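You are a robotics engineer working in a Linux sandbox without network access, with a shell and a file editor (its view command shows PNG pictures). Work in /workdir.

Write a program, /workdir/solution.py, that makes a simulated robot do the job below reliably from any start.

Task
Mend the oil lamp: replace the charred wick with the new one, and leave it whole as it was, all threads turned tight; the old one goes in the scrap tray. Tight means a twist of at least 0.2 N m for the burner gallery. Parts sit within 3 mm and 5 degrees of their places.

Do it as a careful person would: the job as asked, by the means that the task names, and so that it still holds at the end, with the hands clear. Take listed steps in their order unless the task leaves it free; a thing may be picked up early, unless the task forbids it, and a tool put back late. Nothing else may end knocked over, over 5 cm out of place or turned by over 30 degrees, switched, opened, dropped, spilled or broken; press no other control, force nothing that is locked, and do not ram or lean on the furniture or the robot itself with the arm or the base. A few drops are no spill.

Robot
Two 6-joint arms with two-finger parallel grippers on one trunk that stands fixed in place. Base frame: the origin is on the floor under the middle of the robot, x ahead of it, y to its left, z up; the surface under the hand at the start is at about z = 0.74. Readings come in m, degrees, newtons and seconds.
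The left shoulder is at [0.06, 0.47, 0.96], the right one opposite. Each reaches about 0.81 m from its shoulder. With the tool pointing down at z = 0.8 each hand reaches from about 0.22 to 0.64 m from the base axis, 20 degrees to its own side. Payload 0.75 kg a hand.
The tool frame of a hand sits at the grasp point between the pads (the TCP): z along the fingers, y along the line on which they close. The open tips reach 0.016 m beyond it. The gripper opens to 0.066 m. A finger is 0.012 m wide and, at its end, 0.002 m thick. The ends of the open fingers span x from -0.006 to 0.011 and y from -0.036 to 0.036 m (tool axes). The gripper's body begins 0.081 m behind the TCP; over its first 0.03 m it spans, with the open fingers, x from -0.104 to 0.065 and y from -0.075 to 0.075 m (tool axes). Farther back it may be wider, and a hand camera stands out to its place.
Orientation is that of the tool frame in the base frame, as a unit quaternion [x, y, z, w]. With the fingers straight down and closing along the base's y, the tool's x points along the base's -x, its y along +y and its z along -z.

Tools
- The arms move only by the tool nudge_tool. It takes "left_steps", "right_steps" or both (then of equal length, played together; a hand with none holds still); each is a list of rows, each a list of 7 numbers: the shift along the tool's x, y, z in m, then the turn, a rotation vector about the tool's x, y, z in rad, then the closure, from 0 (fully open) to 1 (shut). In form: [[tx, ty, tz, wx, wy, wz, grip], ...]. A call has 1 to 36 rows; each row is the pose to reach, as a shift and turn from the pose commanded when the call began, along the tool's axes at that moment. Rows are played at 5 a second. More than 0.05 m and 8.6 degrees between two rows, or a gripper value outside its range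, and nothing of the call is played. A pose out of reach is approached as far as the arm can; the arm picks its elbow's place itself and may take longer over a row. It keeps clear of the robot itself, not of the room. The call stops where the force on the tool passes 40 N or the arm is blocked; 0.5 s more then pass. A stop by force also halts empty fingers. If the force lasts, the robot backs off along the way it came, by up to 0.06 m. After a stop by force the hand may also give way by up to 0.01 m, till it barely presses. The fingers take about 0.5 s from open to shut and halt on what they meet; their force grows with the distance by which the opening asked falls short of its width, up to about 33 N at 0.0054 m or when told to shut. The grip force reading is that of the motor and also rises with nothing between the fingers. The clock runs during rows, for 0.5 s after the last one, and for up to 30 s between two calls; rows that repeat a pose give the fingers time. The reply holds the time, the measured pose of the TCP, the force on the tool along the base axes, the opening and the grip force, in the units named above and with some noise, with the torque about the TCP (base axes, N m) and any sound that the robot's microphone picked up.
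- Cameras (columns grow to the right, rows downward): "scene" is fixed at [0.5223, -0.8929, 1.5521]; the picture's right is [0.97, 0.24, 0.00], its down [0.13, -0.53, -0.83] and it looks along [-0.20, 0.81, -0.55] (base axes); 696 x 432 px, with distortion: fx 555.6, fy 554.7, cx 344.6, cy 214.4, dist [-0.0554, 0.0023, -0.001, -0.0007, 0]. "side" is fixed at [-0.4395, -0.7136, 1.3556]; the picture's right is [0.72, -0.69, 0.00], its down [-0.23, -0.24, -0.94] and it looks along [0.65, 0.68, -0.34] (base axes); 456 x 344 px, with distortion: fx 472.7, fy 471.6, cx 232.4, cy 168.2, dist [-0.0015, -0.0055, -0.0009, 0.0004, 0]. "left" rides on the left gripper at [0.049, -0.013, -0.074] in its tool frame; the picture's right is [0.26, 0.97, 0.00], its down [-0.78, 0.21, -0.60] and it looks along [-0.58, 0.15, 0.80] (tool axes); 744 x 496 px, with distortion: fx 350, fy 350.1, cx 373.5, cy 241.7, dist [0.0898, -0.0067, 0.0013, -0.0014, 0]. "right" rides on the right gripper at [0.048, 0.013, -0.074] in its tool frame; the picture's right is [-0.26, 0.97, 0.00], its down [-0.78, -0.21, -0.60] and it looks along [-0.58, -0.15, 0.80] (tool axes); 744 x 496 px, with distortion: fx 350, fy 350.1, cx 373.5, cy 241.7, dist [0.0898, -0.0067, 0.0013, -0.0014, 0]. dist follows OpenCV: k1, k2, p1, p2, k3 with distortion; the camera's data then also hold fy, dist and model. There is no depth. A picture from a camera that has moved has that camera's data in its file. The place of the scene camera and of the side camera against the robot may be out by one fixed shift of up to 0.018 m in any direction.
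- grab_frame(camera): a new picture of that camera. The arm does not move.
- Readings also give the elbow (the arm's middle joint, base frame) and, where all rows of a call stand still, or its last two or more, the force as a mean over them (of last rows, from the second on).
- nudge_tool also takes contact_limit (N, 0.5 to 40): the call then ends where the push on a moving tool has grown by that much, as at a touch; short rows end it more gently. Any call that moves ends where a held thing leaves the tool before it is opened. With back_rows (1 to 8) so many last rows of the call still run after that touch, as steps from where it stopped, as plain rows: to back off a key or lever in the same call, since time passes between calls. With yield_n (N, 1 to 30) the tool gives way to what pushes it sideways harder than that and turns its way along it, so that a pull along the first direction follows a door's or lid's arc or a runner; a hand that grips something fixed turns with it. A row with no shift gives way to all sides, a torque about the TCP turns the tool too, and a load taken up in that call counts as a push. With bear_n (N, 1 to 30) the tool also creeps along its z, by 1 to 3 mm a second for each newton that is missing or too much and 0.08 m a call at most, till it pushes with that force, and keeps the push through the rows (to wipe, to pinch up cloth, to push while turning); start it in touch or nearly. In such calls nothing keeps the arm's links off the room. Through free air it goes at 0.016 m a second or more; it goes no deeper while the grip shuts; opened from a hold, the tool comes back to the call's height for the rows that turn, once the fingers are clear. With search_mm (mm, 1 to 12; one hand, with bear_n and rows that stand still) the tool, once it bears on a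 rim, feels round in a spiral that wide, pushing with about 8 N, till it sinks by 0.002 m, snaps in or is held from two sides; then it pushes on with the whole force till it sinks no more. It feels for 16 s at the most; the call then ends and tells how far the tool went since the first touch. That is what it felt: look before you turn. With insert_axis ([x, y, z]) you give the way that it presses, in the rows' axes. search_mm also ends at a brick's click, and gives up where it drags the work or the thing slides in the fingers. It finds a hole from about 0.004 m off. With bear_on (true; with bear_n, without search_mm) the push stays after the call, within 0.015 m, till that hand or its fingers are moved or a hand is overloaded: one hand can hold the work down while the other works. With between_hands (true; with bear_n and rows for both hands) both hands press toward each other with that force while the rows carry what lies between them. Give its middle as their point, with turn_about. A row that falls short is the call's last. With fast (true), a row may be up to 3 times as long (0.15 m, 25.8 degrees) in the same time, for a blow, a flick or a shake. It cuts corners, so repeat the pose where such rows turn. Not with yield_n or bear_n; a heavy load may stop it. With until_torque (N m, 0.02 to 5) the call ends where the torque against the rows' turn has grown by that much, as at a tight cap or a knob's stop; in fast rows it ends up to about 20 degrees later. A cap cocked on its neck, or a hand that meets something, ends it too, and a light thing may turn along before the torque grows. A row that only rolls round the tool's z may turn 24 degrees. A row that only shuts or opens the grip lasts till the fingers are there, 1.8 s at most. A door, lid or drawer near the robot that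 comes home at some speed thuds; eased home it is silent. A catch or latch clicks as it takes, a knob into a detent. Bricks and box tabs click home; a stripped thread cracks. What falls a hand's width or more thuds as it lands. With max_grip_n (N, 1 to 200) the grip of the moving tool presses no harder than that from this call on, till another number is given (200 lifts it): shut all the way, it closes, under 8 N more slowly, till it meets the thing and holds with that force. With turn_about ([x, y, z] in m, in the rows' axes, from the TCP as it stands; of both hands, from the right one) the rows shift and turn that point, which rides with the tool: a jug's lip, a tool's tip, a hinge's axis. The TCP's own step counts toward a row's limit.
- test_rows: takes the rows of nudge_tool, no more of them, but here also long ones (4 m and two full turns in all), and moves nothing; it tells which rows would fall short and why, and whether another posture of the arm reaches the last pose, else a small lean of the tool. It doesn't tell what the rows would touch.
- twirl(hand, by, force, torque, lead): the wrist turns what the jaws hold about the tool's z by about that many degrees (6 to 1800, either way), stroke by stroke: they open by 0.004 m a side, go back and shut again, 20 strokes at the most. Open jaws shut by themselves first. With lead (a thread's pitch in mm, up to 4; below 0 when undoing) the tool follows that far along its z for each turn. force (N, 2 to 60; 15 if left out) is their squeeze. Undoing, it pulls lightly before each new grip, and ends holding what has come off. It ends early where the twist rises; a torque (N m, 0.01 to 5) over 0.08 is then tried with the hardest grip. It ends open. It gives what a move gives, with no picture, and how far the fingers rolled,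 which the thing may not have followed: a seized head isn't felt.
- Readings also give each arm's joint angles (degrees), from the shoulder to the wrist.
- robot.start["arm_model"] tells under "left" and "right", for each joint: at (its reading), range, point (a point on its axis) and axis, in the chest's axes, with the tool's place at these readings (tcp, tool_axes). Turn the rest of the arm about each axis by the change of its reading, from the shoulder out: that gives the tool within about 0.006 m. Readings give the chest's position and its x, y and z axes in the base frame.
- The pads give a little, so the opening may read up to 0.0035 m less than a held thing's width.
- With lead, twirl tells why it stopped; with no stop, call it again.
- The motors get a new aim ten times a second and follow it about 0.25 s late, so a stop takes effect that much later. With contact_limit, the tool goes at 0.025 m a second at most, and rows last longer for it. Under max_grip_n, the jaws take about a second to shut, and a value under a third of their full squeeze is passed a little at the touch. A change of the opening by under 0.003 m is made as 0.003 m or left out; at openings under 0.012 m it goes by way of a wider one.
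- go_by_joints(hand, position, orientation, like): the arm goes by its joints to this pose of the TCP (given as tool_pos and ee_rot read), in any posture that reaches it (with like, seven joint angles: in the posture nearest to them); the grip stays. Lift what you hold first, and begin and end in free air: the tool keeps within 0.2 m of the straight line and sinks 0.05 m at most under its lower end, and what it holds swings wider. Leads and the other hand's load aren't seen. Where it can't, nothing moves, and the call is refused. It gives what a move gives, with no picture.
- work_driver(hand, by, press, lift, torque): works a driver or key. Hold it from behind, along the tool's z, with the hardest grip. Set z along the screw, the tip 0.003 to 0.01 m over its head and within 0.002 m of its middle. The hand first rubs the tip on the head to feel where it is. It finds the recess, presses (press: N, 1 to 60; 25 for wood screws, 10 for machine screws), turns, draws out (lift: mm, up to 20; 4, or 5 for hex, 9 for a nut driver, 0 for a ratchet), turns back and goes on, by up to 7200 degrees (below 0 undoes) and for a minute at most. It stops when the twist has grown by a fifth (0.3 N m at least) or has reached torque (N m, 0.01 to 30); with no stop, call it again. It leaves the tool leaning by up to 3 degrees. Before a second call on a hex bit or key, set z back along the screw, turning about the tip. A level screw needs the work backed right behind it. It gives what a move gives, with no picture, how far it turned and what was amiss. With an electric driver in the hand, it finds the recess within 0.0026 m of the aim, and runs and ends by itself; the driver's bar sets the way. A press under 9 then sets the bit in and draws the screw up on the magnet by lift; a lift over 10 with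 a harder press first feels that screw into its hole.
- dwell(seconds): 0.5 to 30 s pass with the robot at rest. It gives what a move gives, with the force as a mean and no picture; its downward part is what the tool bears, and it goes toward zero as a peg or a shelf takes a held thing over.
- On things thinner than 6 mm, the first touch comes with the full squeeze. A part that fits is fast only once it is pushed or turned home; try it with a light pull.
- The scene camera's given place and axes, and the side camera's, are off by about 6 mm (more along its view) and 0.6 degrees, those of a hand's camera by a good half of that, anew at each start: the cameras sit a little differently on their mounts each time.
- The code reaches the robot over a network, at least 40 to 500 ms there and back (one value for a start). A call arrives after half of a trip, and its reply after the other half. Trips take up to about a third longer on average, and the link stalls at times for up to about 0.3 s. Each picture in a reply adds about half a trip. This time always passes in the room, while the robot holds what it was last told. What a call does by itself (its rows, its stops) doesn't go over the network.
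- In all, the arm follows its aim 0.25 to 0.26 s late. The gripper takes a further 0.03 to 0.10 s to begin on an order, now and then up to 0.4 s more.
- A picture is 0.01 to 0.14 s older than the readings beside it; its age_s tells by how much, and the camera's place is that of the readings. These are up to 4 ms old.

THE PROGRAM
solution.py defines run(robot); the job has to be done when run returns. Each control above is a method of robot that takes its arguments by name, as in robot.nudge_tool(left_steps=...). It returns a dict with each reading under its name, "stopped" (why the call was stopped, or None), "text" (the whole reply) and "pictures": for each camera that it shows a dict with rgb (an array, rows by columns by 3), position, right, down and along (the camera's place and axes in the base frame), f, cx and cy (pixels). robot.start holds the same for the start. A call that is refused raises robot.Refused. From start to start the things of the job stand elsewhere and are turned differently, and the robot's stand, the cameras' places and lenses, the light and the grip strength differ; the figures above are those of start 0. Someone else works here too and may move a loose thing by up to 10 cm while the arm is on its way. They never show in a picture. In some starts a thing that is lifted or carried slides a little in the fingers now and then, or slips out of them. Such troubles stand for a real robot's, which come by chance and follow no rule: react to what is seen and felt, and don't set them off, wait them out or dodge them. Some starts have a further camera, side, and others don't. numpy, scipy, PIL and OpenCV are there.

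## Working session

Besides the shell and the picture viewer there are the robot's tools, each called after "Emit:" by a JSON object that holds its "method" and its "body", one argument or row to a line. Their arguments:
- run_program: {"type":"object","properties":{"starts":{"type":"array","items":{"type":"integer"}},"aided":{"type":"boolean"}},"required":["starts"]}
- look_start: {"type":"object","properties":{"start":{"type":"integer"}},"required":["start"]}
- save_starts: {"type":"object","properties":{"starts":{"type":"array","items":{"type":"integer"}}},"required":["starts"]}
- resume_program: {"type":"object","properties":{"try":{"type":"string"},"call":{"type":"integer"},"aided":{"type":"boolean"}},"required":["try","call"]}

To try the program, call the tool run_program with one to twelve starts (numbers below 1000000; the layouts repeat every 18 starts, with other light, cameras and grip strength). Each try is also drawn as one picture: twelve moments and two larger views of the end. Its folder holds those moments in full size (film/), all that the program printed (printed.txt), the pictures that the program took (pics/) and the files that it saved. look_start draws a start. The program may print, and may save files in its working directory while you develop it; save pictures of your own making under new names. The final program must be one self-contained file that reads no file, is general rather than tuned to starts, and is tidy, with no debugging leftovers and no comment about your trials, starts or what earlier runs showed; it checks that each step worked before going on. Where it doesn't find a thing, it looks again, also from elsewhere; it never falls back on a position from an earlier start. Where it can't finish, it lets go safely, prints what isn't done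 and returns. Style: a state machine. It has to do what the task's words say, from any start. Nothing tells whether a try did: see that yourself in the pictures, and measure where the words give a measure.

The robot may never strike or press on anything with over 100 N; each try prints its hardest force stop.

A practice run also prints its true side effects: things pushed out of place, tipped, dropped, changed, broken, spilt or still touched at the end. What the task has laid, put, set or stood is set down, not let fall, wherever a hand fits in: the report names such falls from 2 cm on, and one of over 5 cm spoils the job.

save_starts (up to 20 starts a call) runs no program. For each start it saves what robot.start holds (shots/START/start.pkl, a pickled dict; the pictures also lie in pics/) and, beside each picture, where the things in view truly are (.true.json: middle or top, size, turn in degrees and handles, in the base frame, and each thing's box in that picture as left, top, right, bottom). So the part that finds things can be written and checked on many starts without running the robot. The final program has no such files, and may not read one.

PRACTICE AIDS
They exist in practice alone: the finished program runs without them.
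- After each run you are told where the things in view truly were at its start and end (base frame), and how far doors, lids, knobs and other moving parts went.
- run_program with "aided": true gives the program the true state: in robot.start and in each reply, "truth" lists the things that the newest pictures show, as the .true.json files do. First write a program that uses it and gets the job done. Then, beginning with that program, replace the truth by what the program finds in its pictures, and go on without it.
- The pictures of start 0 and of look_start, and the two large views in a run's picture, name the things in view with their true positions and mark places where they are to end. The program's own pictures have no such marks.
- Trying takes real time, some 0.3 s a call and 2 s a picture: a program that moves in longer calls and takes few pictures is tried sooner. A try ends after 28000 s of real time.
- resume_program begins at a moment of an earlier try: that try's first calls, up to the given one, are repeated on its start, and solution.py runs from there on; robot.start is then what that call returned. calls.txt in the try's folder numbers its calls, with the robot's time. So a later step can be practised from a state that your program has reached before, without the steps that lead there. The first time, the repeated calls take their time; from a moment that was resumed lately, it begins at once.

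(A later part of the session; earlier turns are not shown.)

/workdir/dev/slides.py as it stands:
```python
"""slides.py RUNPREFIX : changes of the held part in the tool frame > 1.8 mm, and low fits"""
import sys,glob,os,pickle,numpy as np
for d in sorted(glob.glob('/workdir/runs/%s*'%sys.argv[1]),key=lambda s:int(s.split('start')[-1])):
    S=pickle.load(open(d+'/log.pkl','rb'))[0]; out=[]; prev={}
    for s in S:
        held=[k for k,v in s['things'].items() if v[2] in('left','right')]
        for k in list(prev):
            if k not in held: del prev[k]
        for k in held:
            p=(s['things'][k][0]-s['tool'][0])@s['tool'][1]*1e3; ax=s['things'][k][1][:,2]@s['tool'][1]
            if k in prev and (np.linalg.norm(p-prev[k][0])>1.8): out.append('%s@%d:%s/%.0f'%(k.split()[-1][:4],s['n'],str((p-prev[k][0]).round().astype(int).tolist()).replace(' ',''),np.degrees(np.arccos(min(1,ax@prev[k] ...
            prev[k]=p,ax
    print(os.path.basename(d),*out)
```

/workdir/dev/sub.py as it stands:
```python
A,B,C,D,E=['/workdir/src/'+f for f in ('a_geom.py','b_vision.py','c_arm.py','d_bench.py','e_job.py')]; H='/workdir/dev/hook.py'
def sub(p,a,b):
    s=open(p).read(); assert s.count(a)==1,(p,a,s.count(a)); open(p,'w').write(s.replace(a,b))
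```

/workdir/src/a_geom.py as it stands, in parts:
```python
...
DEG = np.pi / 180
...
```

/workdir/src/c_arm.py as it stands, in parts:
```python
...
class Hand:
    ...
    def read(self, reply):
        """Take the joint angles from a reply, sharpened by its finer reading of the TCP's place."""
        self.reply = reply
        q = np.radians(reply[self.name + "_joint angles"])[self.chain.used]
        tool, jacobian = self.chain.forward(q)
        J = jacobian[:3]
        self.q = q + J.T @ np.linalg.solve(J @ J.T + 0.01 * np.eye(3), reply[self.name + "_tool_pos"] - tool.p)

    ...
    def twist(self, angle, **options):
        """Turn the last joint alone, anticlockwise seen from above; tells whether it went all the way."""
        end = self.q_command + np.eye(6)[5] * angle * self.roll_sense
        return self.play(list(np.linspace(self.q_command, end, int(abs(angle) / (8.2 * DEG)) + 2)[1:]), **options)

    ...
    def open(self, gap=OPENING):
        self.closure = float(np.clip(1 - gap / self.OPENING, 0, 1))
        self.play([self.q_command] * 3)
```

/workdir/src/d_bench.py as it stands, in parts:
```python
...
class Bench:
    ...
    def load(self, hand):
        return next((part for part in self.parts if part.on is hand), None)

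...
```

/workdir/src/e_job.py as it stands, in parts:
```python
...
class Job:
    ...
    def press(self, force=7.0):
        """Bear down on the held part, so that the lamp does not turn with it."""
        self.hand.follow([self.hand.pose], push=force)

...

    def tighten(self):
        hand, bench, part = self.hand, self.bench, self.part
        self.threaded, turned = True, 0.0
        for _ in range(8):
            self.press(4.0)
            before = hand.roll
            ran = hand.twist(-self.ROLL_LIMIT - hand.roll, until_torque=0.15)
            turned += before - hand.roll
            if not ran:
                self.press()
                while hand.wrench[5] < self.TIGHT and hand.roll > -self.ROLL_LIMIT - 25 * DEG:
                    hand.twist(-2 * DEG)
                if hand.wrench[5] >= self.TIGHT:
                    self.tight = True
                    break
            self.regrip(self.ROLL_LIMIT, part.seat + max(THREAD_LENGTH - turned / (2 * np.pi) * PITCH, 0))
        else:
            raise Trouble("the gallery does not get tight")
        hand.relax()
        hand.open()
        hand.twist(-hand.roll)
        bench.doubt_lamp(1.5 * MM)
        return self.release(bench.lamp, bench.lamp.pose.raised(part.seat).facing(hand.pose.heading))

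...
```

Emit:
{"method": "run_program", "body": {
  "starts": [54,55,56,57,58,59,60,61,62,63,64,65],
  "aided": true
}}

```text
start 54: the program ran to its end; ended at 701 s after 403 calls; force stops 0; side effects: none; picture: runs/030_start54/film.png
truly, at the start (base frame, m): new wick middle [0.366, 0.013, 0.772], turned 107.0 degrees; wick tube middle [0.36, 0.125, 0.862], turned -90.0 degrees; flame spreader middle [0.36, 0.125, 0.882], turned -90.0 degrees; lamp chimney middle [0.36, 0.125, 0.926], turned -90.0 degrees; burner gallery middle [0.36, 0.125, 0.856], turned -90.0 degrees; charred wick middle [0.36, 0.125, 0.864], turned -90.0 degrees; lamp scrap top [0.39, -0.125, 0.756], turned -90.0 degrees; oil lamp middle [0.36, 0.125, 0.816], turned -90.0 degrees; parts board middle [0.32, 0.125, 0.746], turned -90.0 degrees; leaflet middle [0.589, 0.157, 0.873], turned -89.0 degrees; scrap tray middle [0.39, -0.125, 0.761], turned -90.0 degrees
truly, at the end (base frame, m): new wick middle [0.36, 0.124, 0.864], turned 114.0 degrees; wick tube middle [0.36, 0.123, 0.862], turned -88.0 degrees; flame spreader middle [0.36, 0.124, 0.882], turned -89.0 degrees; lamp chimney middle [0.361, 0.124, 0.926], turned -94.0 degrees; burner gallery middle [0.36, 0.124, 0.856], turned 122.0 degrees; charred wick middle [0.393, -0.127, 0.776], turned -81.0 degrees; lamp scrap top [0.39, -0.125, 0.756], turned -90.0 degrees; oil lamp middle [0.36, 0.124, 0.816], turned -91.0 degrees; parts board middle [0.32, 0.125, 0.746], turned -90.0 degrees; scrap tray middle [0.39, -0.125, 0.761], turned -90.0 degrees
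calls 403 time 700.5 cpu 31

start 55: the program ran to its end; ended at 634 s after 371 calls; force stops 0; side effects: none; picture: runs/030_start55/film.png
truly, at the start (base frame, m): new wick middle [0.387, -0.025, 0.772], turned -8.0 degrees; wick tube middle [0.36, 0.125, 0.862], turned -90.0 degrees; flame spreader middle [0.36, 0.125, 0.882], turned -90.0 degrees; lamp chimney middle [0.36, 0.125, 0.926], turned -90.0 degrees; burner gallery middle [0.36, 0.125, 0.856], turned -90.0 degrees; charred wick middle [0.36, 0.125, 0.864], turned -90.0 degrees; lamp scrap top [0.39, -0.125, 0.756], turned -90.0 degrees; oil lamp middle [0.36, 0.125, 0.816], turned -90.0 degrees; scrap tray middle [0.39, -0.125, 0.761], turned -90.0 degrees; parts board middle [0.32, 0.125, 0.746], turned -90.0 degrees; leaflet middle [0.589, 0.104, 0.873], turned -88.0 degrees
truly, at the end (base frame, m): new wick middle [0.353, 0.131, 0.864], turned 10.0 degrees; wick tube middle [0.352, 0.131, 0.862], turned -109.0 degrees; flame spreader middle [0.353, 0.131, 0.882], turned -89.0 degrees; lamp chimney middle [0.352, 0.131, 0.926], turned -90.0 degrees; burner gallery middle [0.353, 0.13, 0.856], turned 29.0 degrees; charred wick middle [0.388, -0.123, 0.776], turned -88.0 degrees; lamp scrap top [0.39, -0.125, 0.756], turned -90.0 degrees; oil lamp middle [0.353, 0.13, 0.816], turned -95.0 degrees; parts board middle [0.32, 0.125, 0.746], turned -90.0 degrees; scrap tray middle [0.39, -0.125, 0.761], turned -90.0 degrees
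calls 371 time 633.7 cpu 30

start 56: the program ran to its end; ended at 745 s after 424 calls; force stops 0; side effects: none; picture: runs/030_start56/film.png
truly, at the start (base frame, m): new wick middle [0.287, -0.009, 0.772], turned -116.0 degrees; wick tube middle [0.36, 0.125, 0.862], turned -90.0 degrees; flame spreader middle [0.36, 0.125, 0.882], turned -90.0 degrees; lamp chimney middle [0.36, 0.125, 0.926], turned -90.0 degrees; burner gallery middle [0.36, 0.125, 0.856], turned -90.0 degrees; charred wick middle [0.36, 0.125, 0.864], turned -90.0 degrees; lamp scrap top [0.39, -0.125, 0.756], turned -90.0 degrees; oil lamp middle [0.36, 0.125, 0.816], turned -90.0 degrees; scrap tray middle [0.39, -0.125, 0.761], turned -90.0 degrees; parts board middle [0.32, 0.125, 0.746], turned -90.0 degrees; leaflet middle [0.595, 0.06, 0.873], turned -89.0 degrees
truly, at the end (base frame, m): new wick middle [0.358, 0.125, 0.864], turned -102.0 degrees; wick tube middle [0.358, 0.125, 0.862], turned -90.0 degrees; flame spreader middle [0.359, 0.126, 0.882], turned -91.0 degrees; lamp chimney middle [0.36, 0.126, 0.926], turned -91.0 degrees; burner gallery middle [0.359, 0.125, 0.856], turned 14.0 degrees; charred wick middle [0.392, -0.125, 0.776], turned -121.0 degrees; lamp scrap top [0.39, -0.125, 0.756], turned -90.0 degrees; oil lamp middle [0.359, 0.125, 0.816], turned -93.0 degrees; scrap tray middle [0.39, -0.125, 0.761], turned -90.0 degrees; parts board middle [0.32, 0.125, 0.746], turned -90.0 degrees
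calls 424 time 745.1 cpu 37

start 57: the program ran to its end; ended at 760 s after 402 calls; force stops 0; side effects: none; picture: runs/030_start57/film.png
truly, at the start (base frame, m): new wick middle [0.318, 0.002, 0.772], turned 93.0 degrees; wick tube middle [0.36, 0.125, 0.862], turned -90.0 degrees; flame spreader middle [0.36, 0.125, 0.882], turned -90.0 degrees; lamp chimney middle [0.36, 0.125, 0.926], turned -90.0 degrees; burner gallery middle [0.36, 0.125, 0.856], turned -90.0 degrees; charred wick middle [0.36, 0.125, 0.864], turned -90.0 degrees; lamp scrap top [0.355, -0.096, 0.756], turned 178.0 degrees; scrap tray middle [0.355, -0.096, 0.761], turned 178.0 degrees; oil lamp middle [0.36, 0.125, 0.816], turned -90.0 degrees; parts board middle [0.32, 0.125, 0.746], turned -90.0 degrees; leaflet middle [0.597, 0.102, 0.873], turned -88.0 degrees
truly, at the end (base frame, m): new wick middle [0.359, 0.127, 0.864], turned 106.0 degrees; wick tube middle [0.359, 0.127, 0.862], turned 178.0 degrees; flame spreader middle [0.359, 0.127, 0.882], turned -91.0 degrees; lamp chimney middle [0.358, 0.127, 0.926], turned -91.0 degrees; burner gallery middle [0.359, 0.127, 0.856], turned 37.0 degrees; charred wick middle [0.356, -0.099, 0.776], turned -103.0 degrees; lamp scrap top [0.355, -0.096, 0.756], turned 178.0 degrees; oil lamp middle [0.359, 0.127, 0.816], turned -91.0 degrees; parts board middle [0.32, 0.125, 0.746], turned -90.0 degrees
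grasp: the wick tube is not where it was
calls 402 time 760.2 cpu 35

start 58: the program ran to its end; ended at 726 s after 372 calls; force stops 0; side effects: none; picture: runs/030_start58/film.png
truly, at the start (base frame, m): new wick middle [0.392, 0.012, 0.772], turned -46.0 degrees; wick tube middle [0.46, 0.125, 0.862], turned -90.0 degrees; flame spreader middle [0.46, 0.125, 0.882], turned -90.0 degrees; lamp chimney middle [0.46, 0.125, 0.926], turned -90.0 degrees; burner gallery middle [0.46, 0.125, 0.856], turned -90.0 degrees; charred wick middle [0.46, 0.125, 0.864], turned -90.0 degrees; lamp scrap top [0.409, -0.086, 0.756], turned -171.0 degrees; scrap tray middle [0.409, -0.086, 0.761], turned -171.0 degrees; oil lamp middle [0.46, 0.125, 0.816], turned -90.0 degrees; parts board middle [0.42, 0.125, 0.746], turned -90.0 degrees
truly, at the end (base frame, m): new wick middle [0.46, 0.125, 0.864], turned -21.0 degrees; wick tube middle [0.46, 0.124, 0.862], turned -91.0 degrees; flame spreader middle [0.46, 0.125, 0.882], turned -93.0 degrees; lamp chimney middle [0.46, 0.124, 0.926], turned -90.0 degrees; burner gallery middle [0.46, 0.125, 0.856], turned 112.0 degrees; charred wick middle [0.415, -0.086, 0.776], turned -106.0 degrees; lamp scrap top [0.409, -0.086, 0.756], turned -171.0 degrees; oil lamp middle [0.46, 0.125, 0.816], turned -90.0 degrees
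calls 372 time 726.0 cpu 35

start 59: the program ran to its end; ended at 674 s after 388 calls; force stops 0; side effects: none; picture: runs/030_start59/film.png
truly, at the start (base frame, m): new wick middle [0.338, 0.0, 0.772], turned -61.0 degrees; wick tube middle [0.36, 0.125, 0.862], turned -90.0 degrees; flame spreader middle [0.36, 0.125, 0.882], turned -90.0 degrees; lamp chimney middle [0.36, 0.125, 0.926], turned -90.0 degrees; burner gallery middle [0.36, 0.125, 0.856], turned -90.0 degrees; charred wick middle [0.36, 0.125, 0.864], turned -90.0 degrees; lamp scrap top [0.39, -0.125, 0.756], turned -90.0 degrees; oil lamp middle [0.36, 0.125, 0.816], turned -90.0 degrees; scrap tray middle [0.39, -0.125, 0.761], turned -90.0 degrees; parts board middle [0.32, 0.125, 0.746], turned -90.0 degrees; leaflet middle [0.593, 0.027, 0.873], turned -92.0 degrees
truly, at the end (base frame, m): new wick middle [0.36, 0.127, 0.864], turned -50.0 degrees; wick tube middle [0.36, 0.127, 0.862], turned -90.0 degrees; flame spreader middle [0.36, 0.126, 0.882], turned -90.0 degrees; lamp chimney middle [0.36, 0.126, 0.926], turned -91.0 degrees; burner gallery middle [0.36, 0.126, 0.856], turned -63.0 degrees; charred wick middle [0.391, -0.123, 0.776], turned -103.0 degrees; lamp scrap top [0.39, -0.125, 0.756], turned -90.0 degrees; oil lamp middle [0.36, 0.126, 0.816], turned -90.0 degrees; parts board middle [0.32, 0.125, 0.746], turned -90.0 degrees; scrap tray middle [0.39, -0.125, 0.761], turned -90.0 degrees
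calls 388 time 674.3 cpu 32

start 60: the program ran to its end; ended at 781 s after 453 calls; force stops 0; side effects: none; picture: runs/030_start60/film.png
truly, at the start (base frame, m): new wick middle [0.333, -0.087, 0.772], turned -158.0 degrees; wick tube middle [0.41, 0.025, 0.862], turned -90.0 degrees; flame spreader middle [0.41, 0.025, 0.882], turned -90.0 degrees; lamp chimney middle [0.41, 0.025, 0.926], turned -90.0 degrees; burner gallery middle [0.41, 0.025, 0.856], turned -90.0 degrees; charred wick middle [0.41, 0.025, 0.864], turned -90.0 degrees; lamp scrap top [0.347, -0.216, 0.756], turned -18.0 degrees; scrap tray middle [0.347, -0.216, 0.761], turned -18.0 degrees; oil lamp middle [0.41, 0.025, 0.816], turned -90.0 degrees; parts board middle [0.37, 0.025, 0.746], turned -90.0 degrees; leaflet middle [0.64, 0.089, 0.873], turned -92.0 degrees
truly, at the end (base frame, m): new wick middle [0.405, 0.032, 0.864], turned -168.0 degrees; wick tube middle [0.405, 0.031, 0.862], turned -88.0 degrees; flame spreader middle [0.406, 0.032, 0.882], turned -133.0 degrees; lamp chimney middle [0.405, 0.032, 0.926], turned -90.0 degrees; burner gallery middle [0.405, 0.032, 0.856], turned 32.0 degrees; charred wick middle [0.348, -0.215, 0.776], turned -72.0 degrees; lamp scrap top [0.347, -0.215, 0.756], turned -18.0 degrees; scrap tray middle [0.347, -0.215, 0.761], turned -18.0 degrees
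grasp: the new wick is not where it was
calls 453 time 780.7 cpu 50

start 61: the program ran to its end; ended at 660 s after 386 calls; force stops 0; side effects: none; picture: runs/030_start61/film.png
truly, at the start (base frame, m): new wick middle [0.395, 0.001, 0.772], turned 20.0 degrees; wick tube middle [0.36, 0.125, 0.862], turned -90.0 degrees; flame spreader middle [0.36, 0.125, 0.882], turned -90.0 degrees; lamp chimney middle [0.36, 0.125, 0.926], turned -90.0 degrees; burner gallery middle [0.36, 0.125, 0.856], turned -90.0 degrees; charred wick middle [0.36, 0.125, 0.864], turned -90.0 degrees; lamp scrap top [0.39, -0.125, 0.756], turned -90.0 degrees; oil lamp middle [0.36, 0.125, 0.816], turned -90.0 degrees; scrap tray middle [0.39, -0.125, 0.761], turned -90.0 degrees; parts board middle [0.32, 0.125, 0.746], turned -90.0 degrees; leaflet middle [0.595, 0.1, 0.873], turned -88.0 degrees
truly, at the end (base frame, m): new wick middle [0.358, 0.126, 0.864], turned 22.0 degrees; wick tube middle [0.358, 0.127, 0.862], turned -91.0 degrees; flame spreader middle [0.358, 0.126, 0.882], turned -87.0 degrees; lamp chimney middle [0.358, 0.126, 0.926], turned -94.0 degrees; burner gallery middle [0.358, 0.126, 0.856], turned 33.0 degrees; charred wick middle [0.395, -0.127, 0.776], turned -101.0 degrees; lamp scrap top [0.39, -0.125, 0.756], turned -90.0 degrees; oil lamp middle [0.358, 0.126, 0.816], turned -92.0 degrees; scrap tray middle [0.39, -0.125, 0.761], turned -90.0 degrees; parts board middle [0.32, 0.125, 0.746], turned -90.0 degrees
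calls 386 time 659.5 cpu 27

start 62: the program ran to its end; ended at 692 s after 373 calls; force stops 0; side effects: none; picture: runs/030_start62/film.png
truly, at the start (base frame, m): new wick middle [0.36, 0.025, 0.772], turned -90.0 degrees; wick tube middle [0.41, 0.175, 0.862], turned -90.0 degrees; flame spreader middle [0.41, 0.175, 0.882], turned -90.0 degrees; lamp chimney middle [0.41, 0.175, 0.926], turned -90.0 degrees; burner gallery middle [0.41, 0.175, 0.856], turned -90.0 degrees; charred wick middle [0.41, 0.175, 0.864], turned -90.0 degrees; lamp scrap top [0.44, -0.075, 0.756], turned -90.0 degrees; oil lamp middle [0.41, 0.175, 0.816], turned -90.0 degrees; scrap tray middle [0.44, -0.075, 0.761], turned -90.0 degrees; parts board middle [0.37, 0.175, 0.746], turned -90.0 degrees; leaflet middle [0.647, 0.093, 0.873], turned -91.0 degrees
truly, at the end (base frame, m): new wick middle [0.402, 0.177, 0.864], turned -117.0 degrees; wick tube middle [0.403, 0.177, 0.862], turned -94.0 degrees; flame spreader middle [0.403, 0.177, 0.882], turned -101.0 degrees; lamp chimney middle [0.402, 0.177, 0.926], turned -87.0 degrees; burner gallery middle [0.403, 0.177, 0.856], turned 23.0 degrees; charred wick middle [0.441, -0.073, 0.776], turned -101.0 degrees; lamp scrap top [0.44, -0.075, 0.756], turned -90.0 degrees; oil lamp middle [0.403, 0.177, 0.816], turned -93.0 degrees; parts board middle [0.37, 0.175, 0.746], turned -90.0 degrees
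grasp: the new wick is not where it was
calls 373 time 692.0 cpu 43

start 63: the program ran to its end; ended at 700 s after 380 calls; force stops 0; side effects: none; picture: runs/030_start63/film.png
truly, at the start (base frame, m): new wick middle [0.304, 0.014, 0.772], turned 165.0 degrees; wick tube middle [0.36, 0.125, 0.862], turned -90.0 degrees; flame spreader middle [0.36, 0.125, 0.882], turned -90.0 degrees; lamp chimney middle [0.36, 0.125, 0.926], turned -90.0 degrees; burner gallery middle [0.36, 0.125, 0.856], turned -90.0 degrees; charred wick middle [0.36, 0.125, 0.864], turned -90.0 degrees; lamp scrap top [0.355, -0.108, 0.756], turned -43.0 degrees; scrap tray middle [0.355, -0.108, 0.761], turned -43.0 degrees; oil lamp middle [0.36, 0.125, 0.816], turned -90.0 degrees; parts board middle [0.32, 0.125, 0.746], turned -90.0 degrees; leaflet middle [0.593, 0.09, 0.873], turned -91.0 degrees
truly, at the end (base frame, m): new wick middle [0.359, 0.123, 0.864], turned -170.0 degrees; wick tube middle [0.359, 0.123, 0.862], turned -92.0 degrees; flame spreader middle [0.359, 0.123, 0.882], turned -93.0 degrees; lamp chimney middle [0.359, 0.123, 0.926], turned -91.0 degrees; burner gallery middle [0.358, 0.123, 0.856], turned 123.0 degrees; charred wick middle [0.356, -0.109, 0.776], turned -105.0 degrees; lamp scrap top [0.355, -0.109, 0.756], turned -43.0 degrees; oil lamp middle [0.358, 0.123, 0.816], turned -93.0 degrees; parts board middle [0.32, 0.125, 0.746], turned -90.0 degrees; scrap tray middle [0.355, -0.109, 0.761], turned -43.0 degrees
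calls 380 time 699.9 cpu 36

start 64: the program ran to its end; ended at 679 s after 381 calls; force stops 0; side effects: none; picture: runs/030_start64/film.png
truly, at the start (base frame, m): new wick middle [0.281, 0.016, 0.772], turned 125.0 degrees; wick tube middle [0.36, 0.125, 0.862], turned -90.0 degrees; flame spreader middle [0.36, 0.125, 0.882], turned -90.0 degrees; lamp chimney middle [0.36, 0.125, 0.926], turned -90.0 degrees; burner gallery middle [0.36, 0.125, 0.856], turned -90.0 degrees; charred wick middle [0.36, 0.125, 0.864], turned -90.0 degrees; lamp scrap top [0.39, -0.125, 0.756], turned -90.0 degrees; oil lamp middle [0.36, 0.125, 0.816], turned -90.0 degrees; scrap tray middle [0.39, -0.125, 0.761], turned -90.0 degrees; parts board middle [0.32, 0.125, 0.746], turned -90.0 degrees; leaflet middle [0.585, 0.063, 0.873], turned -89.0 degrees
truly, at the end (base frame, m): new wick middle [0.359, 0.125, 0.864], turned 144.0 degrees; wick tube middle [0.359, 0.126, 0.862], turned -89.0 degrees; flame spreader middle [0.36, 0.126, 0.882], turned -89.0 degrees; lamp chimney middle [0.359, 0.125, 0.926], turned -92.0 degrees; burner gallery middle [0.359, 0.126, 0.856], turned 32.0 degrees; charred wick middle [0.391, -0.125, 0.776], turned -102.0 degrees; lamp scrap top [0.39, -0.125, 0.756], turned -90.0 degrees; oil lamp middle [0.359, 0.126, 0.816], turned -90.0 degrees; parts board middle [0.32, 0.125, 0.746], turned -90.0 degrees; scrap tray middle [0.39, -0.125, 0.761], turned -90.0 degrees
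calls 381 time 678.6 cpu 40

start 65: the program ran to its end; ended at 755 s after 386 calls; force stops 0; side effects: none; picture: runs/030_start65/film.png
truly, at the start (base frame, m): new wick middle [0.337, 0.012, 0.772], turned -130.0 degrees; wick tube middle [0.41, 0.125, 0.862], turned -90.0 degrees; flame spreader middle [0.41, 0.125, 0.882], turned -90.0 degrees; lamp chimney middle [0.41, 0.125, 0.926], turned -90.0 degrees; burner gallery middle [0.41, 0.125, 0.856], turned -90.0 degrees; charred wick middle [0.41, 0.125, 0.864], turned -90.0 degrees; lamp scrap top [0.356, -0.104, 0.756], turned 65.0 degrees; scrap tray middle [0.356, -0.104, 0.761], turned 65.0 degrees; oil lamp middle [0.41, 0.125, 0.816], turned -90.0 degrees; parts board middle [0.37, 0.125, 0.746], turned -90.0 degrees
truly, at the end (base frame, m): new wick middle [0.41, 0.124, 0.864], turned -118.0 degrees; wick tube middle [0.411, 0.124, 0.862], turned -91.0 degrees; flame spreader middle [0.41, 0.124, 0.882], turned -90.0 degrees; lamp chimney middle [0.41, 0.124, 0.926], turned -90.0 degrees; burner gallery middle [0.41, 0.125, 0.856], turned 12.0 degrees; charred wick middle [0.355, -0.107, 0.776], turned -106.0 degrees; lamp scrap top [0.356, -0.104, 0.756], turned 65.0 degrees; oil lamp middle [0.41, 0.125, 0.816], turned -91.0 degrees; parts board middle [0.37, 0.125, 0.746], turned -90.0 degrees
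calls 386 time 754.5 cpu 34
```

```bash
cd /workdir; cat > dev/shift.py <<'EOF'
"""shift.py RUNPREFIX : where the lamp's estimated place changed, by state (radial, tangential mm)"""
import sys,glob,os,pickle,numpy as np
for d in sorted(glob.glob('/workdir/runs/%s*'%sys.argv[1]),key=lambda s:int(s.split('start')[-1])):
    S=pickle.load(open(d+'/log.pkl','rb'))[0]; out=[]; prev=None; tag=None
    S=[s for s in S if s['ok']]
    rel=lambda s:(s['things']['lamp'][0]-s['things']['mat'][0])[:2]*1e3
    tr=lambda s:np.array(s['truth']['oil lamp']['centre'][:2])*1e3
    S=[s for s in S if 'oil lamp' in s['truth']]
    u=tr(S[0])-[60,470]; u/=np.linalg.norm(u); R=np.array([u,[-u[1],u[0]]])
    for a,b in zip(S,S[1:]):
        dlt=R@(tr(b)-tr(a))
        if np.linalg.norm(dlt)>1.1: out.append('%s.%s@%d(%.0f,%.0f)'%(b['tag'].split()[0][:4],b['tag'].split()[-1][:4],b['n'],*dlt))
    print(os.path.basename(d),(R@(tr(S[-1])-tr(S[0]))).round(),*out)
EOF
python3 dev/shift.py 030; python3 dev/shift.py 026; python3 dev/rec.py 030 8 | grep -v '^$' | grep -B1 '!!' | cut -c1-260; python3 dev/slides.py 030
```

```text
030_start54 [ 1. -1.]
030_start55 [-8. -2.] unsc.gall@77(-1,-0) tigh.gall@301(-4,-0) tigh.gall@310(-1,-2)
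030_start56 [-1. -1.]
030_start57 [-2.  1.]
030_start58 [0. 0.]
030_start59 [-1.  1.] tigh.gall@351(-1,-0)
030_start60 [-9.  0.] tigh.gall@373(-1,-0) tigh.gall@381(-3,-0) tigh.gall@392(-2,1)
030_start61 [-2. -1.]
030_start62 [-7. -3.] unsc.gall@60(-1,2) tigh.gall@317(-2,-1) tigh.gall@325(-2,-2)
030_start63 [ 0. -3.] tigh.gall@322(-1,-2) tigh.gall@330(0,-1)
030_start64 [-1. -0.]
030_start65 [0. 0.] inse.gall@304(1,-0)
026_start6 [-3. -1.] tigh.gall@318(-1,-0) tigh.gall@336(-1,-2)
026_start12 [-2. -1.] tigh.gall@315(-1,-2)
026_start15 [-1. -1.]
026_start16 [-6.  1.] unsc.gall@65(-3,3) tigh.gall@332(-2,-2)
026_start19 [-3. -1.] unsc.gall@66(-1,-0) tigh.gall@347(-1,-0)
026_start20 [1. 0.] lift.spre@114(-0,1)
026_start25 [-3. -2.] tigh.gall@323(-1,-2) tigh.gall@332(-2,-1)
026_start27 [-1. -1.]
# 030_start57
217 !! the wick tube is not where it was') true(214, 218, 767, 0) |search tube l0 loc 0 mid [215 220 767] tilt 0 |grasp tube l-20 q0.94 gap33.7 |lift tube l-20 q0.80 |insert tube l-20
--
# 030_start60
219 !! the new wick is not where it was') true(287, -11, 772, 0) |search wick r10 loc 0 - loc 0 mid [283 -9 771] tilt 0 |grasp wick r10 q0.79 gap27.4 |lift wick r10 q0.84 |insert wick r10
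--
# 030_start62
172 !! the new wick is not where it was') true(435, 46, 772, 0) |search wick l0 loc 0 mid [423 43 772] tilt 0 |grasp wick l0 q0.79 gap27.8 |lift wick l0 q0.72 |insert wick l0
030_start54 gall@87:[1,0,-2]/0 chim@391:[0,0,5]/0
030_start55 wick@162:[-2,0,1]/1 tube@220:[-2,1,0]/0
030_start56 gall@114:[2,1,-2]/0
030_start57
030_start58 wick@188:[2,0,1]/1
030_start59 chim@33:[-2,0,0]/1
030_start60 gall@110:[-3,0,-7]/1 spre@140:[0,0,-2]/0 spre@307:[-2,-2,-1]/5 spre@310:[1,-2,-2]/5 spre@318:[1,-1,-1]/2 chim@433:[-2,0,0]/0
030_start61 chim@32:[-2,0,0]/1 chim@370:[0,-1,4]/1
030_start62
030_start63 tube@139:[0,0,-2]/1 tube@142:[-1,0,3]/1 tube@145:[1,0,-3]/1 tube@149:[0,0,2]/1 gall@298:[0,0,3]/0
030_start64 chim@33:[-1,0,29]/1
030_start65 tube@141:[1,0,-2]/1
```

```bash
cd /workdir; W=150 dev/lg 030_start55 284 330 | grep -v "cal ok" | cut -c1-150
```

```text
284 476 go z 156.2 off [-0.46 0.08 1.37] 0.11 W [0.50 -0.33 1.02 0.06 0.01 0.01] gap 55.1 
285 478 go z 143.8 off [0.02 -0.60 -1.76] 0.26 W [-1.13 1.79 -0.01 -0.10 -0.09 0.00] gap 55.1 
286 480 go z 136.6 off [0.71 -0.43 0.32] 0.29 W [0.74 -0.56 1.12 0.10 0.06 0.01] gap 55.1 
286 480 lower -> False
287 480 fit burner gallery q 0.76 d [0.05 -0.08 -0.14] axis [-0.06 0.02] rel lamp [-1.51 0.56 117.45] in tool [-1.97 0.47 19.44] err [-0.51 0.56 0.45]
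287 480 fit burner gallery q 0.73 d [0.18 -0.18 -0.23] axis [-0.38 0.20] rel lamp [-1.37 0.46 117.37] in tool [-2.14 0.51 19.52] err [-0.37 0.46 0.37]
288 481 go z 132.8 off [0.63 -0.14 0.08] 0.09 W [0.57 -0.69 1.25 0.08 0.02 0.01] gap 55.1 
289 483 go z 128.9 off [0.62 -0.18 0.39] 0.09 W [0.29 -0.65 1.54 0.11 0.03 -0.01] gap 55.1 
289 483 lower -> False
290 484 go z 123.7 off [-0.52 -0.42 -0.03] 0.05 W [0.35 -0.90 1.10 0.11 0.03 -0.05] gap 55.1 
291 486 go z 119.3 off [-0.10 0.36 0.69] 0.23 W [0.34 -0.46 1.53 0.05 0.08 0.00] gap 55.1 
292 488 go z 113.8 off [-0.22 0.08 0.36] 0.17 W [-0.05 -0.26 1.20 0.08 -0.01 -0.01] gap 55.1 
292 488 lower -> False
293 489 go z 110.2 off [-0.22 -0.37 -0.79] 0.12 W [0.77 0.01 4.17 -0.15 0.38 -0.06] gap 55.1 
294 490 go z 110.2 off [-0.22 -0.28 2.05] 0.16 W [-2.65 4.04 7.11 -0.03 0.39 0.00] gap 55.1 
294 490 lower -> True
295 490 fit burner gallery q 0.88 d [0.53 -0.66 0.04] axis [0.01 0.20] rel lamp [-0.11 -0.15 90.95] in tool [-2.82 0.45 19.39] err [-0.11 -0.15 -0.05]
295 490 fit burner gallery q 0.90 d [0.55 -0.68 0.03] axis [-0.02 0.25] rel lamp [-0.10 -0.17 90.93] in tool [-2.84 0.44 19.41] err [-0.10 -0.17 -0.07
295 490 == tighten burner gallery left lean 0 -> lamp
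296 492 go z 110.0 off [0.79 -0.54 -0.37] 0.20 W [3.32 -3.71 13.32 -0.01 0.26 -0.01] gap 55.1 push
297 496 twist -138 roll -139.3 z 109.4 W [3.50 -5.20 4.50 -0.27 -0.16 0.08] gap 55.1 {'until_torque': 0.15} True
298 497 go z 109.7 off [0.08 0.07 0.29] 0.09 W [0.80 1.00 -0.20 0.11 -0.04 0.04] gap 55.1 
300 506 twist 279 roll 139.6 z 110.2 W [0.10 -0.40 -0.10 -0.03 0.00 0.02] gap 65.9 True
302 507 go z 110.6 off [-0.41 -1.21 0.33] 0.13 W [3.34 -3.64 -1.16 0.06 0.07 0.04] gap 65.9 
303 509 go z 110.3 off [-0.28 0.14 -0.25] 0.09 W [-0.14 -0.11 -1.29 -0.06 -0.06 0.00] gap 65.9 
304 511 shut gap 55.8 grip 32.9 W [-1.14 0.44 -0.18 -0.11 -0.35 -0.01]
305 512 go z 110.0 off [0.07 -0.06 -0.40] 0.03 W [2.93 -3.61 9.17 0.03 0.03 0.01] gap 55.8 push
306 520 twist -280 roll -139.4 z 108.9 W [-1.70 -0.40 2.80 -0.52 -0.10 0.07] gap 55.8 {'until_torque': 0.15} True
307 521 go z 109.2 off [0.01 0.00 0.28] 0.02 W [1.40 0.40 -0.60 -0.20 -0.01 -0.07] gap 55.8 
309 530 twist 279 roll 139.7 z 109.4 W [0.40 1.10 -0.20 -0.01 0.00 0.02] gap 65.9 True
311 532 shut gap 55.1 grip 33.7 W [2.46 -1.17 -0.24 0.03 0.19 0.04]
312 533 go z 109.2 off [-0.02 -0.00 -0.37] 0.03 W [3.92 -2.50 6.33 0.00 0.50 0.01] gap 55.1 push
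313 541 twist -280 roll -139.6 z 107.2 W [0.70 -3.10 2.90 -0.02 -0.28 0.02] gap 55.1 {'until_torque': 0.15} True
314 542 go z 107.4 off [-0.15 -0.01 0.20] 0.05 W [-0.60 -1.20 0.00 0.26 -0.05 -0.03] gap 55.1 
316 551 twist 280 roll 139.5 z 108.2 W [-0.10 -0.30 -0.40 0.00 0.00 -0.03] gap 65.9 True
318 552 go z 107.7 off [-0.61 -0.59 0.61] 0.16 W [2.36 -3.52 -0.40 0.10 0.02 -0.01] gap 65.9 
319 553 go z 107.8 off [-0.10 -0.25 0.09] 0.01 W [0.41 -0.81 -0.80 -0.04 -0.10 0.02] gap 65.9 
320 555 go z 107.8 off [-0.33 0.16 0.71] 0.06 W [-2.17 2.82 0.63 0.05 0.07 -0.01] gap 65.9 
321 557 shut gap 55.8 grip 33.0 W [-4.51 5.04 1.89 -0.05 -0.05 0.07]
322 558 go z 107.6 off [0.01 0.00 -0.13] 0.02 W [0.12 -0.34 8.89 -0.06 -0.09 0.00] gap 55.8 push
323 559 [nudge_tool] stopped in row 4 (left hand): the torque grew by the amount asked; the commanded pose is now the measured one ['stopped in row 4 
323 559 twist -279 roll 124.8 z 107.8 W [0.00 0.00 0.80 -0.12 0.16 -0.26] gap 55.8 {'until_torque': 0.15} False
324 561 go z 107.6 off [-0.05 -0.07 -0.22] 0.04 W [3.30 -2.79 9.06 -0.04 0.02 0.09] gap 55.8 push
325 562 twist -2 roll 123.8 z 107.6 W [-1.30 -1.00 8.70 -0.09 -0.31 0.28] gap 55.8 True
326 562 twist -2 roll 122.3 z 107.5 W [3.80 -4.10 10.90 0.01 -0.07 0.29] gap 55.8 True
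327 563 twist -2 roll 120.3 z 107.5 W [1.90 -2.90 11.60 0.02 -0.10 0.30] gap 55.8 True
328 564 twist -2 roll 118.3 z 107.5 W [2.80 -3.50 10.30 -0.02 -0.10 0.35] gap 55.8 True
329 565 twist -2 roll 116.4 z 107.5 W [1.50 -2.80 9.40 -0.05 -0.16 0.39] gap 55.8 True
330 566 go z 107.8 off [0.01 0.16 0.28] 0.08 W [-1.10 -0.30 -1.90 0.07 -0.10 0.05] gap 55.8 
```

```bash
cd /workdir; python3 - <<'EOF'
from PIL import Image
im=Image.open('/workdir/runs/030_start55/film.png'); print(im.size)
a=im.crop((0,600,1280,1000)); a.save('/workdir/pics/m.png')
EOF
ls start0 start0/pics
```

```text
(1280, 1000)
start0:
pics

start0/pics:
000_left.json
000_left.png
000_right.json
000_right.png
000_scene.json
000_scene.png
000_side.json
000_side.png
```

View /workdir/pics/m.png

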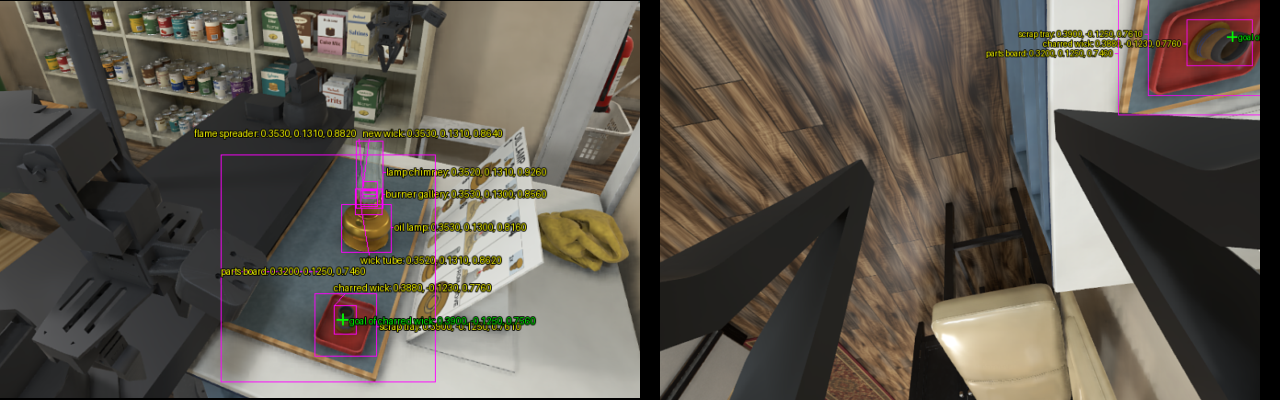

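View /workdir/start0/pics/000_scene.png

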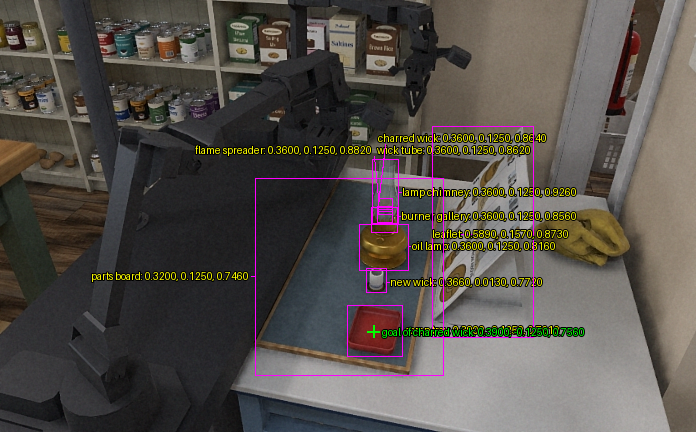

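```bash
cd /workdir; W=175 dev/lg 030_start64 22 42 | grep -v "cal ok"; python3 - <<'EOF'
import pickle,glob,os,numpy as np
for d in sorted(glob.glob('/workdir/runs/0[23]*')):
    if not os.path.exists(d+'/log.pkl') or os.path.basename(d)<'026': continue
    S=pickle.load(open(d+'/log.pkl','rb'))[0]; prev={}; out=[]
    for s in S:
        held=[k for k,v in s['things'].items() if v[2] in('left','right')]
        for k in list(prev):
            if k not in held: del prev[k]
        for k in held:
            p=(s['things'][k][0]-s['tool'][0])@s['tool'][1]*1e3
            if k in prev and np.linalg.norm(p-prev[k])>6: out.append('%s@%d %s'%(k.split()[-1],s['n'],(p-prev[k]).round()))
            prev[k]=p
    if out: print(os.path.basename(d),out)
EOF
```

```text
 22 55 go z 274.3 off [-0.23 -0.64 -0.29] 0.13 W [1.91 -2.36 -0.20 0.10 0.04 0.03] gap 56.2 
 23 56 go z 263.0 off [0.37 -0.14 1.48] 0.15 W [1.89 -2.74 1.78 0.06 0.08 0.02] gap 56.2 
 24 59 go z 248.5 off [0.55 1.58 -0.34] 0.10 W [0.76 -0.56 1.96 0.06 0.08 -0.02] gap 56.2 
 25 60 go z 236.3 off [-0.16 1.22 0.14] 0.01 W [2.79 -3.19 1.72 0.09 0.02 0.02] gap 56.2 
 26 62 go z 222.7 off [-0.69 0.12 -0.77] 0.17 W [0.65 -0.34 1.74 0.07 0.00 0.00] gap 56.2 
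 26 62 lower -> False
 27 64 shut gap 37.8 grip 33.1 W [-1.47 2.47 1.62 -0.08 -0.12 0.01]
 27 64 == lift chimney left lean 0 -> mat
 28 65 go z 222.3 off [0.01 -0.13 0.01] 0.08 W [0.90 -1.80 1.30 0.09 0.06 0.02] gap 37.8 
 29 67 go z 227.8 off [0.70 -0.08 1.49] 0.03 W [-1.25 1.14 -3.29 -0.06 -0.13 0.00] gap 37.8 
 30 69 go z 276.5 off [-0.31 0.08 -2.79] 0.27 W [-1.17 1.29 -3.75 -0.05 -0.05 -0.01] gap 35.1 
 31 69 fit chimney q 0.24 d [-1.33 -1.70 1.84] axis [0.67 -0.10] rel lamp [-2.14 -1.23 160.22] in tool [0.45 -2.12 115.98] err [-1.14 -2.23 31.22] tilt 0
 31 69 fit chimney q 0.23 d [-3.14 -2.48 3.23] axis [1.14 -0.05] rel lamp [-3.95 -2.02 161.61] in tool [1.09 -4.00 114.59] err [-2.95 -3.02 32.61] tilt 0
 31 69 fit chimney q 0.28 d [-3.17 3.22 1.76] axis [1.86 -4.45] rel lamp [-3.98 3.68 160.14] in tool [5.33 -0.19 116.09] err [-2.98 2.68 31.14] tilt 0
 31 69 fit chimney q 0.20 d [-5.64 7.23 -2.14] axis [-0.41 -3.48] rel lamp [-2.59 3.44 156.41] in tool [4.19 0.68 119.81] err [-1.59 2.44 27.41] tilt 0
 31 69 fit chimney q 0.27 d [-0.22 -2.80 2.55] axis [1.94 -3.57] rel lamp [-4.89 1.93 161.06] in tool [4.65 -2.04 115.17] err [-3.89 0.93 32.06] tilt 0
 31 69 fit chimney q 0.14 d [-8.72 -3.28 -6.13] axis [-0.16 3.46] rel lamp [-0.54 -12.74 153.12] in tool [-9.20 -8.67 123.01] err [0.46 -13.74 24.12] tilt 0
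 31 69 fit chimney q 0.30 d [4.53 -6.91 1.70] axis [2.45 -4.39] rel lamp [-5.27 3.47 160.84] in tool [6.04 -1.28 115.39] err [-4.27 2.47 31.84] tilt 0
 31 69 fit chimney q 0.22 d [-0.33 -3.70 -4.09] axis [-5.94 10.67] rel lamp [14.19 -20.16 156.78] in tool [-24.56 -2.73 119.24] err [15.19 -21.16 27.78] tilt 0
 31 69 fit chimney q 0.28 d [-12.06 -1.70 -0.17] axis [12.28 -9.48] rel lamp [-28.20 15.70 160.52] in tool [30.49 -10.08 115.89] err [-27.20 14.70 31.52] tilt 0
 31 69 fit chimney q 0.14 d [2.49 5.28 0.65] axis [-13.58 10.09] rel lamp [24.45 -19.40 164.54] in tool [-30.83 5.40 111.44] err [25.45 -20.40 35.54] tilt 0
 31 69 fit chimney q 0.26 d [-6.03 -2.59 -2.10] axis [13.04 -12.82] rel lamp [-29.63 23.04 161.52] in tool [36.91 -6.21 114.93] err [-28.63 22.04 32.52] tilt 0
 31 69 fit chimney q 0.20 d [-5.09 -0.47 8.89] axis [1.03 -0.65] rel lamp [-5.90 -0.00 157.27] in tool [3.87 -4.09 118.95] err [-4.90 -1.00 28.27] tilt 0
 31 69 fit chimney q 0.75 d [0.33 -0.11 -11.34] axis [-0.32 0.30] rel lamp [-0.48 0.35 129.04] in tool [0.30 0.16 147.16] err [0.52 -0.65 0.04] tilt 0
 31 69 fit chimney q 0.76 d [0.34 -0.10 -3.36] axis [-0.32 0.29] rel lamp [-0.46 0.37 129.02] in tool [0.29 0.19 147.18] err [0.54 -0.63 0.02] tilt 0
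 31 69 == set_down chimney left lean 0 -> mat
 32 78 go z 172.2 off [0.73 0.32 0.00] 0.08 W [0.93 -0.11 1.12 0.04 0.12 -0.04] gap 35.1 
 33 78 fit chimney q 0.75 d [-0.22 0.07 0.10] axis [0.08 -0.07] rel lamp [46.57 118.08 24.95] in tool [0.52 0.13 147.09] err [-1.43 1.08 0.95] tilt 0
 33 78 fit chimney q 0.75 d [1.47 -0.43 -0.19] axis [-0.56 0.12] rel lamp [48.26 117.57 24.67] in tool [-1.18 0.60 147.34] err [0.26 0.57 0.67] tilt 0
 34 80 go z 152.4 off [0.46 0.23 0.38] 0.09 W [0.68 -0.62 1.21 0.07 0.10 0.03] gap 35.1 
 35 81 go z 149.7 off [0.25 0.12 -0.33] 0.04 W [0.69 -0.64 1.02 0.06 0.10 0.06] gap 35.1 
 36 83 go z 147.6 off [-0.23 0.29 -0.01] 0.04 W [0.82 -0.42 7.40 0.03 0.05 0.04] gap 35.1 
 36 83 lower -> True
 37 84 go z 147.6 off [0.05 -0.08 0.00] 0.01 W [-1.20 0.80 -0.30 -0.03 0.01 0.01] gap 35.1 
 39 87 go z 168.9 off [0.97 0.27 -1.07] 0.21 W [0.01 0.39 -2.87 -0.07 -0.06 -0.03] gap 51.9 
 41 88 fit chimney q 0.80 d [-0.12 -0.11 0.37] axis [-0.07 0.08] rel lamp [46.60 118.59 0.37] err [-1.40 0.59 0.37] tilt 0
 41 88 == choose left lean 0 -> mat
 41 88 == grasp burner gallery left lean 0 -> mat
 42 92 go z 175.5 off [0.86 0.24 -0.95] 0.14 W [0.62 -0.56 1.50 0.09 0.03 0.01] gap 65.9 
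026_start27 ['chimney@367 [-0.  1. 16.]']
027_start37 ['chimney@58 [ 2. -1. 24.]']
028_start51 ['chimney@86 [-1.  2. -7.]']
030_start60 ['gallery@110 [-3. -0. -7.]']
030_start64 ['chimney@33 [-1.  0. 29.]']
```

```bash
cd /workdir; cat > /tmp/e7.py <<'EOF'
exec(open('/workdir/dev/sub.py').read())
sub(E,'''    def tighten(self):
        hand, bench, part = self.hand, self.bench, self.part
        self.threaded, turned = True, 0.0
        for _ in range(8):
            self.press(4.0)
            before = hand.roll
            ran = hand.twist(-self.ROLL_LIMIT - hand.roll, until_torque=0.15)
''','''    def tighten(self):
        """Screw the gallery home. The first stroke is short, as it may be off the wrist's axis until it is taken anew."""
        hand, bench, part = self.hand, self.bench, self.part
        self.threaded, turned = True, 0.0
        for stroke in [45 * DEG] + [2 * self.ROLL_LIMIT] * 7:
            self.press(4.0)
            before = hand.roll
            ran = hand.twist(-min(stroke, self.ROLL_LIMIT + hand.roll), until_torque=0.15)
''')
EOF
python3 /tmp/e7.py; export OMP_NUM_THREADS=1 OPENBLAS_NUM_THREADS=1; (timeout 570 python3 dev/fuzz.py move "range(0,140,2)" > /tmp/o0 2>&1 &  timeout 570 python3 dev/fuzz.py move "range(1,140,2)" > /tmp/o1 2>&1; wait); cat /tmp/o0 /tmp/o1 | wc -l; cat /tmp/o0 /tmp/o1 | grep '!!\|PUSH\|Error' | cut -c1-200
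```

```text
140
33 L15 wick tube->[-160.00   63.00] | !!neither hand can take the wick tube 7
```

```bash
cd /workdir; export OMP_NUM_THREADS=1 OPENBLAS_NUM_THREADS=1; (timeout 570 python3 dev/fuzz.py drop "range(0,120,2)" > /tmp/o0 2>&1 &  timeout 570 python3 dev/fuzz.py drop "range(1,120,2)" > /tmp/o1 2>&1; wait); cat /tmp/o0 /tmp/o1 | wc -l; cat /tmp/o0 /tmp/o1 | grep '!!\|PUSH\|Error' | cut -c1-170
```

```text
120
4 L13 chimney->[ 95.00  34.00] tilt 97 hd -76 | ch:l0 DROP !!neither hand can take the chimney 5
10 L13 chimney->[ 51.00  75.00] tilt 97 hd -16 | ch:l0 DROP !!neither hand can take the chimney 6
14 L2 burner gallery->[-175.00   23.00] tilt 0 hd -163 | ga:l0 DROP !!neither hand can take the burner gallery 8
26 L15 charred wick->[ 96.00  63.00] tilt 99 hd -163 | wi:l28 DROP ch:l0 !!neither hand can take the charred wick 6
42 L1 flame spreader->[ 56.00 -96.00] tilt 74 hd -9 | sp:l0 DROP PUSHl50 sp:l75 sp:l-28v sp:l0 ga:l0 ch:l0 17
50 L14 flame spreader->[-93.00 116.00] tilt 74 hd -39 | sp:l0 DROP ga:l0 ch:l0 PUSHl50 sp:l62 sp:l45 sp:l0 ga:l28 ga:l0 ch:l0 9
58 L9 wick tube->[-101.00  -20.00] tilt 98 hd 51 | tu:l0 DROP wi:l0 PUSHl50 tu:l-104! tu:l75vv wi:l20 wi:l0 tu:l10 sp:l0 ga:l0 ch:l0 25
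66 L16 chimney->[-64.00  59.00] tilt 97 hd 37 | ch:l0 DROP PUSHl50 ch:l-53v ch:l0 18
90 L11 wick tube->[ 86.00  17.00] tilt 0 hd -121 | tu:l0 DROP wi:l20 wi:l0 ch:l0 !!neither hand can take the wick tube 6
100 L13 burner gallery->[-116.00  -25.00] tilt 180 hd -8 | ga:l0 DROP PUSHl50 ga:r-135 ga:r75v ga:l0 ch:l0 13
21 L5 flame spreader->[ 101.00   41.00] tilt 74 hd -7 | sp:l0 DROP ch:l0 !!neither hand can take the flame spreader 7
23 L0 wick tube->[-139.00  157.00] tilt 98 hd -53 | tu:l0 DROP ga:l0 PUSHl50 tu:l75! tu:l0 sp:l0 ga:l0 ch:l0 7
25 L9 burner gallery->[-149.00   40.00] tilt 0 hd 69 | ga:l0 DROP sp:l0 tu:l0 wi:l20 wi:l0 tu:l0 sp:l0 !!neither hand can take the burner gallery 7
29 L16 chimney->[ 52.00 -77.00] tilt 97 hd 17 | ch:l0 DROP wi:l10 !!neither hand can take the chimney 3
33 L15 charred wick->[ 60.00 -79.00] tilt 99 hd -174 | wi:l28 DROP wi:l0 PUSHl50 wi:l90 wi:r-53 wi:r-10 wi:l0 tu:l0 sp:l0 ga:l0 ch:l0 9
47 L1 flame spreader->[-116.00   -4.00] tilt 74 hd -245 | sp:l0 DROP PUSHl100 sp:l-90! sp:l-36 sp:l0 ga:l0 ch:l0 8
55 L17 burner gallery->[ 87.00  43.00] tilt 180 hd -89 | ga:l0 DROP ch:l0 !!neither hand can take the burner gallery 6
57 L1 wick tube->[ 80.00  33.00] tilt 180 hd 56 | tu:l0 DROP ch:l0 !!neither hand can take the wick tube 6
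65 L3 chimney->[ 31.00  78.00] tilt 97 hd -181 | ch:l0 DROP !!neither hand can take the chimney 3
89 L15 new wick->[-89.00 -31.00] tilt 99 hd -270 | wi:l0 DROP tu:l0 PUSHl50 wi:l-118v wi:l-75 wi:l10v tu:l0 sp:l0 ga:l0 ch:l0 19
101 L5 chimney->[ 58.00 -70.00] tilt 97 hd 11 | ch:l0 DROP !!neither hand can take the chimney 6
109 L9 new wick->[-86.00  25.00] tilt 99 hd 70 | wi:l0 DROP tu:l0 !!neither hand can take the new wick 6
117 L2 burner gallery->[ 93.00  45.00] tilt 0 hd -251 | ga:l0 DROP ch:l0 !!neither hand can take the burner gallery 6
```

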